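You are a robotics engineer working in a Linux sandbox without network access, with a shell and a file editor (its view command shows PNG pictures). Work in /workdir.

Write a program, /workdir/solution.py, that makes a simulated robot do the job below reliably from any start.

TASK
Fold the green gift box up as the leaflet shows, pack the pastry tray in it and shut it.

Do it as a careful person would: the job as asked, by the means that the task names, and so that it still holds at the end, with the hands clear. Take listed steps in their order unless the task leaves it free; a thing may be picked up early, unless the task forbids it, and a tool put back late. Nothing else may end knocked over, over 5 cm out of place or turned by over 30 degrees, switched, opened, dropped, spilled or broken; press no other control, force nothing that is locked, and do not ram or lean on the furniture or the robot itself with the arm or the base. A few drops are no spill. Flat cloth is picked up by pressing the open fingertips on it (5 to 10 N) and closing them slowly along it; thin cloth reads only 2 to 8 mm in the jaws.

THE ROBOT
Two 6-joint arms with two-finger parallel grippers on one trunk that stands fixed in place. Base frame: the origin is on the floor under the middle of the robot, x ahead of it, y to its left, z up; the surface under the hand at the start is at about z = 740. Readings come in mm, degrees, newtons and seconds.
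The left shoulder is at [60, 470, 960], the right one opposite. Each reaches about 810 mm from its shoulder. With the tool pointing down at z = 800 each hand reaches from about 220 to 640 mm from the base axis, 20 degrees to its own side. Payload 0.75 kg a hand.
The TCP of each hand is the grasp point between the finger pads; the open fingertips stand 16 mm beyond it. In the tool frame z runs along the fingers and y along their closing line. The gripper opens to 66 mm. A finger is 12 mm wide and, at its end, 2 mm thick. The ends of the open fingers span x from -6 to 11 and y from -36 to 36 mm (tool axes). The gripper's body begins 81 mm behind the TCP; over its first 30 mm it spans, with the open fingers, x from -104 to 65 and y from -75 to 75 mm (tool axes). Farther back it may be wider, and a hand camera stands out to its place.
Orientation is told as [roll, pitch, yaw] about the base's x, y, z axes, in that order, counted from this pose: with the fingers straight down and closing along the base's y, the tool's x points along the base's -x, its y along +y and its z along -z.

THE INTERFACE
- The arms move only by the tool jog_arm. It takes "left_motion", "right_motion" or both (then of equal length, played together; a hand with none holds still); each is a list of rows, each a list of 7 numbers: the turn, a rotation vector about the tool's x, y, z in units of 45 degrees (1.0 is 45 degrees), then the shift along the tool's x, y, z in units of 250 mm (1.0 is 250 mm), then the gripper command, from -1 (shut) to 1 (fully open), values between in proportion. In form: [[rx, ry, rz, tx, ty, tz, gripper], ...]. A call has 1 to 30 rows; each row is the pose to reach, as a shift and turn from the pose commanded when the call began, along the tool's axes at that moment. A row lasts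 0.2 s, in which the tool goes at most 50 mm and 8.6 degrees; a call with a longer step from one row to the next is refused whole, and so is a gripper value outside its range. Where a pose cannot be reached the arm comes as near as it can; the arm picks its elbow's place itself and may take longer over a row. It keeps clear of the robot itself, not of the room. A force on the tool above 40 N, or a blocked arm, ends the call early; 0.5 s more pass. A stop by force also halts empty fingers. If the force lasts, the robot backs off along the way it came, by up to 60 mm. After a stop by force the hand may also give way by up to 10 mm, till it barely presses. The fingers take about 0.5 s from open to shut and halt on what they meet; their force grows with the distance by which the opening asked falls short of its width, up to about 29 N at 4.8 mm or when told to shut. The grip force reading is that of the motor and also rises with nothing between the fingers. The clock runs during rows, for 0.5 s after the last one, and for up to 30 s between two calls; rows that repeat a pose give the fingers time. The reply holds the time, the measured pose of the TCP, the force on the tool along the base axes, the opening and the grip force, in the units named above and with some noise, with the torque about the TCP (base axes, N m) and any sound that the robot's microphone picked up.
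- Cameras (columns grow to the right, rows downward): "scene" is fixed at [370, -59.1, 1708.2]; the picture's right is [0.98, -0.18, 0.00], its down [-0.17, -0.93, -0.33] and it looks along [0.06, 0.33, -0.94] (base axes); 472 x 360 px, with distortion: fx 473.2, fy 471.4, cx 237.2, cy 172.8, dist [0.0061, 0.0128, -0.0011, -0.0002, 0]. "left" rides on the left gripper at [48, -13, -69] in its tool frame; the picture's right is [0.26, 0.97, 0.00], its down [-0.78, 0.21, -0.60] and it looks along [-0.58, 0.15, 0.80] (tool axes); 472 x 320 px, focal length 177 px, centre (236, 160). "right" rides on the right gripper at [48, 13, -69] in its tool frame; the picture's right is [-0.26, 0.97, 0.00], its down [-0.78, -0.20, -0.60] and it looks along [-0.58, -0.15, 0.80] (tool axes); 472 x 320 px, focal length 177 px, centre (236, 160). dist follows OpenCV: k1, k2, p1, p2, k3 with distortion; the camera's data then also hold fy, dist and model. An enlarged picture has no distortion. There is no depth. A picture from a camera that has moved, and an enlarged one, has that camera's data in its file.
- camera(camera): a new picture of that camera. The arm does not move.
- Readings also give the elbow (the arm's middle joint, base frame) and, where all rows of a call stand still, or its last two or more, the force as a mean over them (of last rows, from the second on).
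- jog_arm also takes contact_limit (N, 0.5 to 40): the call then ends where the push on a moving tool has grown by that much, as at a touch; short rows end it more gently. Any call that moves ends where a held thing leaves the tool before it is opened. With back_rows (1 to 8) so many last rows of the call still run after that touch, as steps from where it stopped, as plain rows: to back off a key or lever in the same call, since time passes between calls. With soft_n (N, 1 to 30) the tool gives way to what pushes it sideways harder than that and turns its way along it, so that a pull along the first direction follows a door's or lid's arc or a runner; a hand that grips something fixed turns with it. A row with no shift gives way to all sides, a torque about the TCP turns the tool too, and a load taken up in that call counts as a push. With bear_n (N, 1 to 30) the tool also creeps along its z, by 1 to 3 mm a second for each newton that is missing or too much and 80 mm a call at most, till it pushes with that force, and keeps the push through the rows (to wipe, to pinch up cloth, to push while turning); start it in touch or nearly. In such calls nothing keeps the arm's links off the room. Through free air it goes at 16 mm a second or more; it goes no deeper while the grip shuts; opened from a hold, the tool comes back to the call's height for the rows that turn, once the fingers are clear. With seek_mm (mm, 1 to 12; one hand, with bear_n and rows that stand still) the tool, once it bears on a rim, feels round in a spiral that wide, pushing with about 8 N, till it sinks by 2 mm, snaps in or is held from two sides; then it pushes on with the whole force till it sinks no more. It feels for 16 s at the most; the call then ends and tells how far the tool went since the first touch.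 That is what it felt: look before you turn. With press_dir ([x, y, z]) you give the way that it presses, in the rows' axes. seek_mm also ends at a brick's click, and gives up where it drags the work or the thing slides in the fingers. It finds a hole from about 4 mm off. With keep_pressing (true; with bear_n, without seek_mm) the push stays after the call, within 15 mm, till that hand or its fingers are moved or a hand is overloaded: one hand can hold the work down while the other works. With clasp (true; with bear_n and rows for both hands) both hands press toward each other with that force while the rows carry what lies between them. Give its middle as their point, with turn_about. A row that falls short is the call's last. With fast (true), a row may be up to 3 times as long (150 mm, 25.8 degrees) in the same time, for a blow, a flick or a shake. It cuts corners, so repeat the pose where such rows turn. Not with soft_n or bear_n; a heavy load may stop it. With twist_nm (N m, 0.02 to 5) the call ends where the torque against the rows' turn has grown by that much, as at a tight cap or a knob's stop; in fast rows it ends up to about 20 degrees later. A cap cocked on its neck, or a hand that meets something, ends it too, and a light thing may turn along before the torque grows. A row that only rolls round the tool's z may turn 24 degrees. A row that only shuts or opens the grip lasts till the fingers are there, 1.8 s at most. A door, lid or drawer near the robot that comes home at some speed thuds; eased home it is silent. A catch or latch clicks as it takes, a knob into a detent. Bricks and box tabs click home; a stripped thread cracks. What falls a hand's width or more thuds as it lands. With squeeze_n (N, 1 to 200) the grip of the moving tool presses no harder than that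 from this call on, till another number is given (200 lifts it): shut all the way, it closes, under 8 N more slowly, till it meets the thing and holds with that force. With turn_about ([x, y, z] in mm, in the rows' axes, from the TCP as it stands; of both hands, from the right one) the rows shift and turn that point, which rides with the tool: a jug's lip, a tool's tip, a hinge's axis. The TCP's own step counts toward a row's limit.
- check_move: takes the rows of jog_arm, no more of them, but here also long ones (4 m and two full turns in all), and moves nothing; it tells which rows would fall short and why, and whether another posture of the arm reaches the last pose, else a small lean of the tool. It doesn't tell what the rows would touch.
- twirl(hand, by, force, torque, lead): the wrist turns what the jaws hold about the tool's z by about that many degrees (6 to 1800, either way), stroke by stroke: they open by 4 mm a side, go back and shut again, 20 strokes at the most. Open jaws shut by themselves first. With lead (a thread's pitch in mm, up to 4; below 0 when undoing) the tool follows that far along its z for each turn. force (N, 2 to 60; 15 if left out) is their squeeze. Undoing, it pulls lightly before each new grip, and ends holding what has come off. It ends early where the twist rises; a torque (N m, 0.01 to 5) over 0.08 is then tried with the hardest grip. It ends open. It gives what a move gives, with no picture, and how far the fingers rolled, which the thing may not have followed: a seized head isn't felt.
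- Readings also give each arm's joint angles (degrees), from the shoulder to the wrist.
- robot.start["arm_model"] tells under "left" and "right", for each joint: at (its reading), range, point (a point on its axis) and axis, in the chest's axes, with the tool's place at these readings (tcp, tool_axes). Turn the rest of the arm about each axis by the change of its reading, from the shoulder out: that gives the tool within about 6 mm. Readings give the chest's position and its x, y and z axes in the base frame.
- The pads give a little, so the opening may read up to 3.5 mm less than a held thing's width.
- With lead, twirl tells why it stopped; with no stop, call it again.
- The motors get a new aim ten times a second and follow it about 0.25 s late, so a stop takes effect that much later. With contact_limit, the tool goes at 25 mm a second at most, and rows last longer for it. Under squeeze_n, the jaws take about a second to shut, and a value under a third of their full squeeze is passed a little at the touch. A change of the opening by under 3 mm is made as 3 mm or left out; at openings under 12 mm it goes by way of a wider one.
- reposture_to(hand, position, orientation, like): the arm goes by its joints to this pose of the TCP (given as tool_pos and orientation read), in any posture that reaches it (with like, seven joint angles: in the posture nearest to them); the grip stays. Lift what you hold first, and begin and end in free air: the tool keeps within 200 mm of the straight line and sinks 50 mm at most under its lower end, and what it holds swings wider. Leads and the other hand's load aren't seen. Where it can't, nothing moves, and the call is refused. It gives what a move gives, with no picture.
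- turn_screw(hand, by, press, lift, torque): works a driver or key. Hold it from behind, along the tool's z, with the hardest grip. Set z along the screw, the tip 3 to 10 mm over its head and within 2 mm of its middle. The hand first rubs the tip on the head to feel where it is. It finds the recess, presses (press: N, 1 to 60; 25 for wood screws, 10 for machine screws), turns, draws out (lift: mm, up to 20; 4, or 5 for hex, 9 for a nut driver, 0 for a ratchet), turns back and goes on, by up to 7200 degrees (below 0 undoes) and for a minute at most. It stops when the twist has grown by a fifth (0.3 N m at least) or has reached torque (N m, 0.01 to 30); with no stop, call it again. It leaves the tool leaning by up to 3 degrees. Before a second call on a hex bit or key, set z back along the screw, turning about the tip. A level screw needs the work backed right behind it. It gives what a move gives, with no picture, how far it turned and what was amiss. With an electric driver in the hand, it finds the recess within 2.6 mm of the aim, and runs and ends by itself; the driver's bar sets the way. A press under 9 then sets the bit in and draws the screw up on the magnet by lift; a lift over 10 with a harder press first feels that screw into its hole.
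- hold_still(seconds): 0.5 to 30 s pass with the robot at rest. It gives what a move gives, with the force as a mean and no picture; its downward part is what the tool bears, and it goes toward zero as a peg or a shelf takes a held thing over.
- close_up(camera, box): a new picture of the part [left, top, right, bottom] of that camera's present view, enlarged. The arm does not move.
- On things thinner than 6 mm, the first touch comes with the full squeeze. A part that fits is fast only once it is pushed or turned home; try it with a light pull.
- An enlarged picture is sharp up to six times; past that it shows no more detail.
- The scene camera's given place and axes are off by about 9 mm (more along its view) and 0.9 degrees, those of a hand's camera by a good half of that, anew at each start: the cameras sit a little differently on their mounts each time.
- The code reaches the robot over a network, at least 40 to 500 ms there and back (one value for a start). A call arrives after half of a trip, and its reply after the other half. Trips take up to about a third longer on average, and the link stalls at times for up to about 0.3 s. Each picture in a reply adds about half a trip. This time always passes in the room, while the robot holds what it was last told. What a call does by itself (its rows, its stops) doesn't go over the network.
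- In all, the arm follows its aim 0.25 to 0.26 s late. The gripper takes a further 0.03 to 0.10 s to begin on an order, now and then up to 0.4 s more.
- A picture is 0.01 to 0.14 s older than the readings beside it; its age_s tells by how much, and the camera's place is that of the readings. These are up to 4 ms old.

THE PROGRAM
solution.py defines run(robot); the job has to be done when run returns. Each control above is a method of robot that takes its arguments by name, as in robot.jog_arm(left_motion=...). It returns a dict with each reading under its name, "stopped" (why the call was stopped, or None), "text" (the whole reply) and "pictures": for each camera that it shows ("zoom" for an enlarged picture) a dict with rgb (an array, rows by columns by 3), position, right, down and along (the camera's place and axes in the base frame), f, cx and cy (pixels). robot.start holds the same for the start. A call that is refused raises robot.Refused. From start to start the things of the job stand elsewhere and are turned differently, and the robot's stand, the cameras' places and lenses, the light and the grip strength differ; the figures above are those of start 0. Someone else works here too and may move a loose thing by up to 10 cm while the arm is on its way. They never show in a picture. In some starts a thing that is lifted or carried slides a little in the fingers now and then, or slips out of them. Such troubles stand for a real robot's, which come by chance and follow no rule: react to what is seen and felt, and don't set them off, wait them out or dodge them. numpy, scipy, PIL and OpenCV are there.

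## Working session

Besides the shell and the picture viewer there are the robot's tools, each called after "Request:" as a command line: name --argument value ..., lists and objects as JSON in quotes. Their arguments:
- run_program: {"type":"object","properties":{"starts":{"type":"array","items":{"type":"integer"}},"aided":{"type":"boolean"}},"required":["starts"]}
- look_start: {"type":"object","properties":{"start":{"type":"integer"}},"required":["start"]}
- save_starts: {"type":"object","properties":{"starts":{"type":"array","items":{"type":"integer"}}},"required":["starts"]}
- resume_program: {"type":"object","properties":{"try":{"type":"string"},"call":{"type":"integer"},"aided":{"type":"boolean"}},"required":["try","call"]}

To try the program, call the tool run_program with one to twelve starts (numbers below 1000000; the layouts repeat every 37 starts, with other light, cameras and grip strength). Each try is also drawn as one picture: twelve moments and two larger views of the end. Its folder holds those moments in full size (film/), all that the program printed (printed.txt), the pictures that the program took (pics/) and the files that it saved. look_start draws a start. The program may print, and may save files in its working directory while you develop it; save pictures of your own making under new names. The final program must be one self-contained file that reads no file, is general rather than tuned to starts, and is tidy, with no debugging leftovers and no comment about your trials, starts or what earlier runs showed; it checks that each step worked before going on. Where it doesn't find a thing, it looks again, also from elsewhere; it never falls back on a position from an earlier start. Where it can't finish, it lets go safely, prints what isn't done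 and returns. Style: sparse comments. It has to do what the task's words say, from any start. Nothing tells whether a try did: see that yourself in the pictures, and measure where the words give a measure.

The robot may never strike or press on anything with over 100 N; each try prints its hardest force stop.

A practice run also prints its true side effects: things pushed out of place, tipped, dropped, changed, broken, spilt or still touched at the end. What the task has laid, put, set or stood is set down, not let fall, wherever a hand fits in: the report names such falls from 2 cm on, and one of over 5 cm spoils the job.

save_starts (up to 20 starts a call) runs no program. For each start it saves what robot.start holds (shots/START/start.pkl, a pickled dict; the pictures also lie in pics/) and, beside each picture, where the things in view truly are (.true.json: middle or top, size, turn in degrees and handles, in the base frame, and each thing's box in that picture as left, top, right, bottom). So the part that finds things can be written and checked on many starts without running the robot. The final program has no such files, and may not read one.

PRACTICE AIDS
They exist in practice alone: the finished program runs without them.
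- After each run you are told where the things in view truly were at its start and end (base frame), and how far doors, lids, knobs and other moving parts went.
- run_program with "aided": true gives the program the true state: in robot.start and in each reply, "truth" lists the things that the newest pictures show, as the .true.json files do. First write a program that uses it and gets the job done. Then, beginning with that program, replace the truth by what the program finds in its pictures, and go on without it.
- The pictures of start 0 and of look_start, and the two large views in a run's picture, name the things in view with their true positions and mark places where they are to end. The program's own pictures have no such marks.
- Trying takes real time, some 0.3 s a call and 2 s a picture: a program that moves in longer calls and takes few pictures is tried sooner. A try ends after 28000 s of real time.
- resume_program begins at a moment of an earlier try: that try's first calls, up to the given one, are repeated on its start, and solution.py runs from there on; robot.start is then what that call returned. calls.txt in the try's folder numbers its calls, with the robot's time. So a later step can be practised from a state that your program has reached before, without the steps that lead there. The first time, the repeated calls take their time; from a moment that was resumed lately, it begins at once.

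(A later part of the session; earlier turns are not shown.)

```bash
cd /workdir && ls && wc -l src/*.py && cat mk.sh
```

```text
__pycache__
an1.py
an2.py
an3.py
an4.py
cal1.py
cal2.py
d1.py
d2.py
d3.py
d4.py
d5.py
dry.py
f1.py
f2.py
geo.py
lg
lib.py
mk.sh
mont.py
outl.py
pics
rect.py
res.py
runs
shots
sm
solution.py
src
src_045
start0
t1.py
t2.py
t3.py
t4.py
top.py
v
  207 src/arm.py
  127 src/arm_old.py
   74 src/dbg.py
    2 src/e.py
   21 src/e2.py
   28 src/e3.py
   35 src/e4.py
  118 src/eyes.py
   38 src/fing.py
  168 src/fold1.py
  133 src/fold2.py
  135 src/fold3.py
   23 src/fold9.py
  280 src/job.py
   80 src/kin.py
   88 src/model.py
  143 src/see.py
    1 src/state.py
   47 src/tray.py
 1748 total
#!/bin/bash
cd /workdir; for f in kin model see fing arm eyes tray job $(ls src | grep -o '^fold[a-z0-9]*') dbg "$@"; do cat src/$f.py; echo; echo; done > solution.py; python3 -m py_compile solution.py
```

```bash
cd /workdir && cat src/kin.py src/model.py src/see.py
```

```text
import re
from contextlib import suppress
from functools import partial
from itertools import product

import cv2
import numpy as np
from scipy.optimize import least_squares
from scipy.spatial.transform import Rotation

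DOWN = np.diag([-1.0, 1.0, -1.0])
JOINTS = [0, 1, 3, 4, 5, 6]


def rot(v):
    return Rotation.from_rotvec(v).as_matrix()


def rotvec(R):
    return Rotation.from_matrix(R).as_rotvec()


def turn(axis, degrees):
    return rot(np.radians(degrees) * unit(axis))


def unit(v):
    v = np.asarray(v, float)
    return v / np.linalg.norm(v)


def from_rpy(angles):
    return Rotation.from_euler('xyz', angles, degrees=True).as_matrix() @ DOWN


def to_rpy(R):
    return Rotation.from_matrix(R @ DOWN).as_euler('xyz', degrees=True)


class Chain:
    """Forward and inverse kinematics of one arm, in the base frame."""

    def __init__(self, model, chest):
        self.at = np.radians(model['at'])[JOINTS]
        self.range = np.radians(model['range'])[JOINTS]
        self.points = np.array(model['point'])[JOINTS] + chest
        self.axes = np.array([unit(model['axis'][j]) for j in JOINTS])
        self.tcp = np.array(model['tcp']) + chest
        self.tool = Rotation.from_matrix(np.array(model['tool_axes']).T).as_matrix()
        self.skew = [np.cross(np.eye(3), a) for a in self.axes]

    def links(self, q):
        R, t, points, axes = np.eye(3), np.zeros(3), [], []
        for p, a, K, d in zip(self.points, self.axes, self.skew, q - self.at):
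            points.append(R @ p + t)
            axes.append(R @ a)
            step = np.eye(3) + np.sin(d) * K + (1 - np.cos(d)) * K @ K
            t = t + R @ (p - step @ p)
            R = R @ step
        return R @ self.tcp + t, R @ self.tool, np.array(points), np.array(axes)

    def pose(self, q):
        return self.links(q)[:2]

    def jacobian(self, q):
        p, _, points, axes = self.links(q)
        return np.vstack([np.cross(axes, p - points).T, axes.T])

    def solve(self, p, R, q, steps=40):
        q = np.array(q, float)
        scale = np.array([1, 1, 1, 200, 200, 200.0])
        for _ in range(steps):
            tcp, tool, points, axes = self.links(q)
            error = np.r_[p - tcp, rotvec(R @ tool.T)] * scale
            if np.abs(error).max() < 0.005:
                break
            J = np.vstack([np.cross(axes, tcp - points).T, axes.T]) * scale[:, None]
            step = np.linalg.solve(J.T @ J + 4 * np.eye(6), J.T @ error)
            q += step * min(1, 0.35 / np.abs(step).max())
        return q
CARD = 2.6
SIDES = {'left': 1, 'right': -1}
PLACE = ['x', 'y', 'yaw']


def mirrored(half):
    return half + [(u, -v) for u, v in half[::-1]]


def make_panels():
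    """name: (parent, point on the crease, crease axis, outline), flat; u points to the lid, v to the left."""
    notch = [(-106.4, 11.6), (-101.2, 9.7), (-97.2, 5.9), (-95.7, 1)]
    tuck = [(206.2, 72.2), (232, 72.2), (240.7, 70.7), (247.7, 66.3), (253.2, 58.5), (254.9, 49)]
    ear = [(55, 85), (55, 128), (59, 132), (88.5, 132), (102.7, 107), (104, 85)]
    wing = [(109.8, 77), (110.7, 85), (113.3, 90.7), (119.7, 99.4), (129.6, 108.5), (141.6, 117),
            (151.7, 122.5), (183, 122.5), (199.5, 77)]
    panels = {
        'base': (None, (0, 0), (0, 1), mirrored([(-51.5, 88.2), (51.5, 88.2)])),
        'front': ('base', (-51.5, 0), (0, 1), mirrored([(-51.5, 85), (-106.4, 85)] + notch)),
        'back': ('base', (51.5, 0), (0, -1), mirrored([(51.5, 85), (106.5, 85)])),
        'lid': ('back', (106.5, 0), (0, -1), mirrored([(106.5, 77.4), (206.2, 77.4)])),
        'tuck': ('lid', (206.2, 0), (0, -1), mirrored(tuck))}
    for side, s in SIDES.items():
        strip = lambda u0, v0, u1, v1: [(-u0, v0), (-u1, v1), (u1, v1), (u0, v0)]
        for name, parent, at, outline in [
                ('front ear', 'front', 85, [(-u, v) for u, v in ear]), ('back ear', 'back', 85, ear),
                ('wing', 'lid', 77, wing), ('outer', 'base', 88.2, strip(52.9, 88.2, 52.7, 143.3)),
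                ('top', side + ' outer', 143.3, strip(48.8, 143.3, 48.4, 150.1)),
                ('inner', side + ' top', 150.1, strip(48.4, 150.1, 45.4, 202.8))]:
            panels[f'{side} {name}'] = (parent, (0, s * at), (s, 0), [(u, s * v) for u, v in outline])
    return {name: (parent, np.array([*at, 0.0]), np.array([*axis, 0.0]), np.array([[*p, 0.0] for p in outline]))
            for name, (parent, at, axis, outline) in panels.items()}


PANELS = make_panels()
RANGES = {'front': (0, 110), 'back': (0, 110), 'lid': (-60, 90), 'tuck': (0, 110),
          'ear': (-40, 110), 'wing': (0, 110), 'outer': (0, 90), 'top': (0, 90)}


class Box:
    """The box's place on the table and its crease angles in degrees."""

    def __init__(self, x, y, yaw):
        self.state = {'x': x, 'y': y, 'yaw': yaw}
        self.state.update({name: 0.0 for name in PANELS if name != 'base' and not name.endswith('inner')})

    def frames(self, state=None):
        s = state or self.state
        frames = {'base': (turn(UP, s['yaw']), np.array([s['x'], s['y'], TABLE + CARD / 2]))}
        for name, (parent, at, axis, _) in PANELS.items():
            if parent:
                R, t = frames[parent]
                c, n = np.cos(a := np.radians(s[name.replace('inner', 'top')])), np.sin(a)
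                step = c * np.eye(3) + n * np.cross(np.eye(3), axis) + (1 - c) * np.outer(axis, axis)
                frames[name] = R @ step, t + R @ (at - step @ at)
        return frames

    def place(self):
        return np.array([self.state[name] for name in PLACE], float)

    def put(self, place):
        self.state.update(zip(PLACE, place))

    def corners(self):
        return np.vstack([PANELS[name][3] @ R.T + t for name, (R, t) in self.frames().items()])

    def axes(self):
        return turn(UP, self.state['yaw'])

    def at(self, u, v, height):
        """A point in the frame of the box, this high over the table."""
        return np.array([self.state['x'], self.state['y'], TABLE]) + self.axes() @ [u, v, height]

    def fit(self, views, creases, spread):
        """Fit the place and these creases to the edges in the views, and tell how many points match."""
        names = PLACE + creases
        scene = lambda x: (self.frames({**self.state, **dict(zip(names, x))}), [(view.p, view.R) for view in views])
        x, count, _ = fit_edges(views, scene, [self.state[name] for name in names], spread, [16, 10, 6, 4, 3])
        self.state.update(zip(names, x))
        return count

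    def scan(self, views, names):
        """Try these creases at all angles, and take those that cover the seen card clearly better."""
        cover = lambda state: sum(view.card[silhouette(view, self.frames(state)) > 0].sum() for view in views)
        grids = [range(low, high + 1, 10) for low, high in (RANGES[name.split()[-1]] for name in names)]
        best = max(({**self.state, **dict(zip(names, angles))} for angles in product(*grids)), key=cover)
        if cover(best) > cover(self.state) + 150:
            self.state = best
PIXEL = 0.5


class View:
    """A picture and its pinhole camera."""

    def __init__(self, picture):
        self.rgb = np.asarray(picture['rgb'], np.float32)
        self.p = np.array(picture['position'], float)
        self.R = Rotation.from_matrix(np.array([picture[k] for k in ('right', 'down', 'along')]).T).as_matrix()
        self.f = np.array([picture['f'], picture.get('fy', picture['f'])])
        self.c = np.array([picture['cx'], picture['cy']])
        red, green, _ = cv2.GaussianBlur(self.rgb, (0, 0), 0.6).transpose(2, 0, 1)
        pale = (red > 0.6 * np.percentile(red, 98)) & (red > 0.85 * green) & (red < 1.5 * green)
        if pale.mean() > 0.02:
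            red = red * np.median(green[pale] / red[pale]) * 1.1
        self.tint, self.light = green - red, green + red
        self.green = self.tint / (self.light + 12)
        lit = self.light > 0.4 * np.percentile(self.light, 80)
        self.card = np.where(self.green > 0.1, 1, -1.0 * lit).astype(np.float32)
        self.size = np.array(self.tint.shape[::-1])

    def project(self, points, pose=None):
        p, R = pose or (self.p, self.R)
        local = (np.asarray(points) - p) @ R
        return self.c + self.f * local[..., :2] / np.maximum(local[..., 2:], 5)

    def on_plane(self, pixels, z):
        rays = (np.asarray(pixels, float) - self.c) / self.f @ self.R.T[:2] + self.R[:, 2]
        return self.p + rays * (z - self.p[2]) / rays[..., 2:]

    def sample(self, image, pixels):
        pixels = np.asarray(pixels, np.float32) - PIXEL
        return cv2.remap(image, pixels[..., 0], pixels[..., 1], cv2.INTER_LINEAR, borderMode=cv2.BORDER_REPLICATE)

    def holds(self, pixels, margin=3):
        return ((pixels > margin) & (pixels < self.size - margin)).all(-1)

    def edges(self, pixels, normals, reach):
        """How far along each normal the green card gives way to the lighter table, and where it does at all."""
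        steps = np.arange(-reach - 4, reach + 4.1, 0.5)
        line = pixels[:, None] + steps[:, None] * normals[:, None]
        green, tint, light = (self.sample(image, line) for image in (self.green, self.tint, self.light))
        inner, outer = slice(0, -12), slice(12, None)
        drop = tint[:, 4:-8] - tint[:, 8:-4]
        fine = (green[:, inner] > 0.12) & (green[:, outer] < 0.06) & (light[:, outer] > 1.1 * light[:, inner])
        fine &= self.holds(line[:, inner], 1) & self.holds(line[:, outer], 1)
        score = np.where(fine, drop, 0) / (1 + (steps[6:-6] / reach) ** 2)
        best = score.argmax(1)
        rows = np.arange(len(pixels))[:, None]
        window = tint[rows, best[:, None] + np.arange(13)]
        share = np.clip((window - window[:, -1:]) / np.maximum(window[:, :1] - window[:, -1:], 1), 0, 1)
        return steps[best] + 0.5 * (share.sum(1) - 0.5), score.max(1) > 0


def make_samples(spacing=4):
    samples = []
    for index, (_, _, _, outline) in enumerate(PANELS.values()):
        for a, b in zip(outline, np.roll(outline, -1, 0)):
            count = max(1, round(np.linalg.norm(b - a) / spacing))
            samples += [(index, *(a + (b - a) * (k + 0.5) / count), *unit(b - a)) for k in range(count)]
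    samples = np.array(samples)
    return samples[:, 0].astype(int), samples[:, 1:4], samples[:, 4:]


OWNER, RIM, RUN = make_samples()


def rim_points(frames, eye):
    """The rim samples and their directions, on the face of each panel that the eye sees."""
    R, t = (np.array(part)[OWNER] for part in zip(*frames.values()))
    points = np.einsum('nij,nj->ni', R, RIM) + t
    face = np.clip(8 * (R[:, :, 2] * (eye - points)).sum(1) / np.linalg.norm(eye - points, axis=1), -1, 1)
    return points + CARD / 2 * face[:, None] * R[:, :, 2], np.einsum('nij,nj->ni', R, RUN)


def silhouette(view, frames, pose=None):
    mask = np.zeros(view.tint.shape, np.uint8)
    eye, axes = pose or (view.p, view.R)
    for name, (R, t) in frames.items():
        corners = PANELS[name][3] @ R.T + t
        corners += CARD / 2 * R[:, 2] * np.sign(R[:, 2] @ (eye - corners[0]))
        depth = (corners - eye) @ axes[:, 2] - 8
        kept = []
        for a, b, da, db in zip(corners, np.roll(corners, -1, 0), depth, np.roll(depth, -1)):
            kept += [a] * int(da > 0) + [a + (b - a) * da / (da - db or 1)] * int(da * db < 0)
        if kept:
            cv2.fillPoly(mask, [np.round((view.project(kept, pose) - PIXEL) * 16).astype(np.int32)], 1, shift=4)
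    return mask


def outline(view, frames, pose=None):
    """Indices, pixels and outward normals of the rim samples that lie on the silhouette."""
    eye, axes = pose or (view.p, view.R)
    points, runs = rim_points(frames, eye)
    pixels = view.project(points, pose)
    normals = (view.project(points + 0.1 * runs, pose) - pixels) @ [[0, 1], [-1, 0]]
    normals /= np.linalg.norm(normals, axis=1, keepdims=True) + 1e-9
    mask = silhouette(view, frames, pose)
    near, far = (view.sample(mask, pixels[:, None] + np.array([k, 2 * k])[:, None] * normals[:, None]) for k in (1.8, -1.8))
    normals[near[:, 0] > far[:, 0]] *= -1
    keep = (near[:, 0] != far[:, 0]) & (np.minimum(near[:, 1], far[:, 1]) == 0) & view.holds(pixels)
    keep &= (points - eye) @ axes[:, 2] > 20
    return np.flatnonzero(keep), pixels[keep], normals[keep]


def agreement(views, frames):
    """The share of the unhidden outline at which the green card does end."""
    good = bad = 0
    for view in views:
        _, pixels, normals = outline(view, frames)
        if len(pixels):
            inside, outside = view.sample(view.card, pixels[:, None] + np.array([[-4], [4]]) * normals[:, None]).T
            good += ((inside > 0) & (outside < 0)).sum()
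            bad += ((inside < 0) | (outside > 0)).sum()
    return good / (good + bad + 5)


def fit_edges(views, scene, x, spread, reaches):
    """Fit x so that scene(x), which gives the panel frames and a pose for each view, meets the seen edges."""
    x0, x, spread = np.array(x, float), np.array(x, float), np.array(spread, float)
    for reach in reaches:
        frames, poses = scene(x)
        found = []
        for view, pose in zip(views, poses):
            index, pixels, normals = outline(view, frames, pose)
            gap, seen = view.edges(pixels, normals, reach) if len(index) else (np.zeros(0), np.zeros(0, bool))
            found.append((index[seen], (pixels + gap[:, None] * normals)[seen], normals[seen]))

        def misses(x):
            frames, poses = scene(x)
            return np.concatenate([((view.project(rim_points(frames, pose[0])[0][index], pose) - pixels) * normals).sum(1)
                                   for view, pose, (index, pixels, normals) in zip(views, poses, found)])

        miss = misses(x)
        J = np.array([(misses(x + 0.01 * d) - miss) / 0.01 for d in np.diag(spread)]).T
        step, noise = np.zeros(len(x)), max(0.5, reach / 5)
        for scale in (3 * noise, 1.5 * noise, noise, noise):
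            weight = 1 / (1 + ((miss + J @ step) / scale) ** 2) ** 2 / (3 * noise) ** 2
            info = J.T @ (weight[:, None] * J) + np.eye(len(x))
            step = -np.linalg.solve(info, J.T @ (weight * miss) + (x - x0) / spread)
        x = x + step * spread
    return x, int((np.abs(miss + J @ step) < 1.2).sum()), info / np.outer(spread, spread)
```

```bash
cd /workdir && cat src/fing.py src/arm.py
```

```text
MOUNT = {side: (np.array([48.5, -13.0 * s, -69.0]),
                Rotation.from_matrix(np.array([[0.256 * s, 0.967, 0], [-0.7755, 0.205 * s, -0.597],
                                               [-0.577, 0.153 * s, 0.802]]).T).as_matrix())
         for side, s in SIDES.items()}
FINGER = np.array([[14.5, 6.0, 0.0], [8.4, 0.0, 16.4], [-1.8, 0.0, 16.4], [-8.5, 0.0, 0.0]])


def finger_points(width, sign):
    return (FINGER + [0, width / 2, 0]) * [1, sign, 1]


def finger_corners(view, hand, width, sign):
    """Pixels of the two corners of one fingertip in its own hand's camera, or None."""
    guess = view.project(finger_points(width, sign), MOUNT[hand])
    shade = np.log(cv2.GaussianBlur(view.rgb[..., 1], (0, 0), 0.6) + 10)
    share = np.linspace(0.15, 0.85, 12)[:, None]
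    sides = []
    for a, b in zip(guess, guess[1:]):
        normal = unit(b - a) @ [[0, 1], [-1, 0]] * sign
        sides.append((a + share * (b - a), normal))
    shifts = np.mgrid[-24:25, -24:25].reshape(2, -1).T[:, None]
    contrast = sum(np.minimum(view.sample(shade, shifts + points + 3 * normal)
                              - view.sample(shade, shifts + points - 3 * normal), 0.8).mean(1) for points, normal in sides)
    if contrast.max() < 1.2:
        return None
    lines, steps = [], np.arange(-5, 5.1, 0.25)
    for points, normal in sides:
        points = points + shifts[contrast.argmax()]
        for _ in range(2):
            profile = view.sample(view.rgb[..., 1], points[:, None] + steps[:, None] * normal)
            low, high = profile[:, :5].mean(1, keepdims=True), profile[:, -5:].mean(1, keepdims=True)
            gap = 5.125 - 0.25 * np.clip((profile - low) / np.maximum(high - low, 1), 0, 1).sum(1)
            index = np.arange(len(gap)) - 5.5
            slope = np.median((gap[6:] - gap[:6]) / 6)
            points = points + (np.median(gap - slope * index) + slope * index)[:, None] * normal
        lines.append(np.cross([*points[0], 1], [*points[-1], 1]))
    corners = np.array([np.cross(a, b) for a, b in zip(lines, lines[1:])])
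    return corners[:, :2] / corners[:, 2:]
TABLE = 740.0
UP = np.array([0.0, 0.0, 1.0])
TIP = np.array([3.3, 0.0, 16.4])
OPEN = 66.0
PLAY = np.radians([0.22, 0.58, 0.52, 0.2, 0.15, 0.35])
STIFFNESS = np.array([70, 260, 230, 78, 37, 10.0])
REACH = 592
BODY = np.array([[x, y * k, z] for k in (1, -1) for x, y, z in [(35, 75, -97), (-35, 75, -97), (62, 20, -85), (-107, 25, -116)]])


class Failed(Exception):
    pass


def hand_axes(back, across):
    """Tool axes from the direction toward the wrist and the rough direction of the tool's y."""
    z = -unit(back)
    y = unit(across - np.dot(across, z) * z)
    return np.array([np.cross(y, z), y, z]).T


def leaning(azimuth, degrees):
    a, b = np.radians([azimuth, degrees])
    return np.array([np.cos(a) * np.sin(b), np.sin(a) * np.sin(b), np.cos(b)])


class Arm:
    """One arm in calibrated coordinates, with feed-forward for its sag and joint friction."""

    def __init__(self, name, start):
        self.name, self.side = name, SIDES[name]
        self.chain = Chain(start['arm_model'][name], np.array(start['chest position']))
        self.shoulder = self.chain.points[1]
        self.errors = np.zeros(15)
        self.grip = min(start[name + '_gripper_width'], OPEN)
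        self.read(start)
        self.resync()

    def read(self, reply):
        self.told = np.array(reply[self.name + '_tool_pos'], float), from_rpy(reply[self.name + '_orientation'])
        self.q = self.chain.solve(*self.told, np.radians(reply[self.name + '_joint angles'])[JOINTS])
        self.width = reply[self.name + '_gripper_width']
        self.force = np.array(reply[self.name + '_wrist_force'], float)

    def resync(self):
        self.want, self.way, self.push = self.q.copy(), np.zeros(6), np.zeros(3)
        self.cmd = self.chain.pose(self.q + 0.8 * self.sag(self.q))
        self.adrift = True

    def pose(self, q=None, errors=None):
        """True fingertip centre and tool axes at the joint readings q."""
        errors = self.errors if errors is None else errors
        p, R = self.chain.pose((self.q if q is None else q) + np.radians(errors[:6]))
        return p + R @ TIP + errors[6:9], R

    def mount(self, errors=None):
        errors = self.errors if errors is None else errors
        return MOUNT[self.name][0] + errors[9:12], rot(np.radians(errors[12:])) @ MOUNT[self.name][1]

    def eye(self, q=None, errors=None):
        (tip, R), (p, axes) = self.pose(q, errors), self.mount(errors)
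        return tip + R @ (p - TIP), R @ axes

    def aim(self):
        return self.pose(self.want)

    def solve(self, tip, R, near):
        bias = np.radians(self.errors[:6])
        return self.chain.solve(tip - R @ TIP - self.errors[6:9], R, near + bias) - bias

    def posture(self, tip, R):
        """Joint angles for a pose with the elbow up and the wrist bent down, or None."""
        arm = tip - 216 * R[:, 2] - self.shoulder
        if not 215 < np.linalg.norm(arm) < REACH:
            return None
        q = np.array([self.chain.axes[0, 2] * np.arctan2(arm[1], arm[0]), 0, 1.7, 0, 0, 0])
        for _ in range(12):
            _, _, points, axes = self.chain.links(q)
            J = np.cross(axes[1:3], points[4] - points[1:3]).T
            q[1:3] += np.clip(np.linalg.lstsq(J, self.shoulder + arm - points[4], rcond=None)[0], -0.4, 0.4)
        _, tool, _, axes = self.chain.links(q)
        frame = np.array([np.cross(axes[4], axes[3]), axes[4], axes[3]]).T
        q[3:] = Rotation.from_matrix(frame.T @ R @ tool.T @ frame).as_euler('ZYZ') * [1, 1, np.sign(axes[5] @ axes[3])]
        q = self.solve(tip, R, q)
        fits = (q > self.chain.range[:, 0] + 0.08).all() and (q < self.chain.range[:, 1] - 0.08).all()
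        return q if fits and q[4] > 0.25 and np.linalg.norm(self.pose(q)[0] - tip) < 0.5 else None

    def sag(self, q):
        tcp, tool, points, axes = self.chain.links(q)
        lever = lambda j, x: np.cross(axes[j], x - points[j])[2] / 1000
        hand = tcp - 100 * tool[:, 2]
        return np.radians([0, 1.0 * lever(1, hand) + 3.2 * lever(1, points[2]), 2.4 * lever(2, hand),
                           2.0 * lever(3, hand), 2.0 * lever(4, hand), 0])

    def command(self, q):
        self.way = np.clip(self.way + (q - self.want) / np.radians(0.15), -1, 1)
        self.want = q
        tcp, tool, points, axes = self.chain.links(q)
        strain = np.cross(axes, tcp + tool @ TIP - points) @ self.push / 1000 / STIFFNESS
        return self.chain.pose(q + self.sag(q) + self.way * PLAY + strain)

    def rows(self, track, shares):
        """Rows for jog_arm at these shares of a track."""
        (p0, R0), rows = self.cmd, []
        for share in shares:
            row = np.array([np.interp(share * track[-1, 0], track[:, 0], column) for column in track.T])
            self.grip, self.push = row[7], row[8:]
            (p, R), (p1, R1) = self.cmd, self.command(row[1:7])
            shift, spun = p1 - p, rotvec(R.T @ R1)
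            k = 1 / max(1, np.linalg.norm(shift) / 49.5, np.degrees(np.linalg.norm(spun)) / 8.5)
            self.cmd = p, R = p + k * shift, R @ rot(k * spun)
            rows.append(np.r_[rotvec(R0.T @ R) / (np.pi / 4), R0.T @ (p - p0) / 250,
                              np.clip(2 * self.grip / OPEN - 1, -1, 1)].tolist())
        return rows

    def track(self, goals, speed, spin, row=None):
        """Rows of time, joint angles, opening and push, straight through goals of (tip, axes, opening, push, time)."""
        rows = [np.r_[0, self.want, self.grip, self.push] if row is None else row]
        tip, R = self.pose(rows[0][1:7])
        for goal in goals:
            old = tip, R, rows[-1][7], rows[-1][8:], 1e-3
            tip1, R1, grip, push, least = (a if b is None else b for a, b in zip(old, (*goal, None, None, None, None)))
            shift, spun, extras = np.subtract(tip1, tip), rotvec(R.T @ R1), rows[-1][7:]
            change = np.r_[grip, push] - extras
            time = max(np.linalg.norm(shift) / speed, np.degrees(np.linalg.norm(spun)) / spin,
                       abs(change[0]) / 100, np.linalg.norm(change[1:]) / 15, least)
            count = int(np.ceil(time / 0.1))
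            for k in np.arange(1, count + 1) / count:
                q = self.solve(tip + k * shift, R @ rot(k * spun), rows[-1][1:7])
                rows.append(np.r_[rows[-1][0] + time / count, q, extras + k * change])
            tip, R = np.array(tip1, float), R1
        return np.array(rows)

    def leeway(self, track):
        """How far a track keeps from the ends of the wrist's joints and from a straight wrist."""
        q = track[:, 4:7]
        return min((q - self.chain.range[3:, 0]).min(), (self.chain.range[3:, 1] - q).min(), 3 * (q[:, 1].min() - 0.15))

    def swing(self, tip, R, grip, height):
        """Like track: up to a clear height, over by the joints, and down to the pose."""
        start, above = self.aim()[0], np.r_[tip[:2], max(tip[2], height)]
        goal = self.posture(above, R)
        if goal is None:
            raise Failed(f'the {self.name} hand cannot reach {np.round(tip)}')
        rows = list(self.track([(np.r_[start[:2], max(start[2], height)], None, None, np.zeros(3))], 150, 40))
        first, last = rows[-1][1:], np.r_[goal, self.grip if grip is None else grip, 0, 0, 0]
        floor = min(max(start[2], height), above[2])
        for k in np.linspace(0, 1, 25)[1:]:
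            row = first + k * (last - first)
            (p, A), (p0, A0) = self.pose(row[:6]), self.pose(rows[-1][1:7])
            if p[2] < floor:
                p = np.r_[p[:2], floor]
                row[:6] = self.solve(p, A, row[:6])
            time = max(np.linalg.norm(p - p0) / 210, np.degrees(np.linalg.norm(rotvec(A0.T @ A))) / 39,
                       np.degrees(np.abs(row[:6] - rows[-1][1:7]).max()) / 70, 1e-3)
            rows.append(np.r_[rows[-1][0] + time, row])
        return np.vstack([rows, self.track([(tip,)], 130, 40, rows[-1])[1:]])


class Rig:
    """Both arms and the calls that move them."""

    def __init__(self, robot):
        self.robot = robot
        self.arms = {name: Arm(name, robot.start) for name in SIDES}
        self.left, self.right = self.arms.values()
        self.reply, self.carrying, self.clicks = robot.start, False, 0

    def take(self, reply):
        self.reply = reply
        self.clicks += len(re.findall(r'heard:.*click', reply['text']))
        for arm in self.arms.values():
            arm.read(reply)
        TRACE(self)
        return reply

    def place(self, arm, tip, R):
        q = arm.posture(tip, R)
        p, axes = arm.chain.pose(q + arm.sag(q))
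        like = np.degrees(np.insert(q, 2, 0)).tolist()
        self.take(self.robot.reposture_to(hand=arm.name, position=p.tolist(), orientation=to_rpy(axes).tolist(), like=like))
        arm.cmd, arm.want, arm.way, arm.push = (p, axes), q, np.zeros(6), np.zeros(3)
        arm.adrift = False

    def move(self, paths, speed=120, spin=38, rest=0, **options):
        self.play({arm: arm.track(goals, speed, spin) for arm, goals in paths.items()}, rest, **options)

    def travel(self, goals, height=100, rest=0):
        self.play({arm: arm.swing(*(*goal, None)[:3], TABLE + height) for arm, goal in goals.items()}, rest)

    def play(self, tracks, rest=0, **options):
        """Send the tracks, stretched to end together. Card that only comes off a finger does not end them."""
        count = max(1, int(np.ceil(max(track[-1, 0] for track in tracks.values()) / 0.2)))
        shares = np.minimum(np.arange(1, count + rest + 1) / count, 1)
        while len(shares):
            done = int(np.ceil(len(shares) / np.ceil(len(shares) / 30)))
            motions = {arm.name + '_motion': arm.rows(track, shares[:done]) for arm, track in tracks.items()}
            reply = self.take(self.robot.jog_arm(**motions, **options))
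            trouble = reply['stopped'] or ('a pose was out of reach' if 'out of reach' in reply['text'] else None)
            if trouble:
                for arm in tracks:
                    arm.resync()
                row = re.search(r'row (\d+).*held thing left', trouble)
                if not row or self.carrying:
                    raise Failed(trouble)
                done = max(1, int(row[1]) - 1)
            shares = shares[done:]
```

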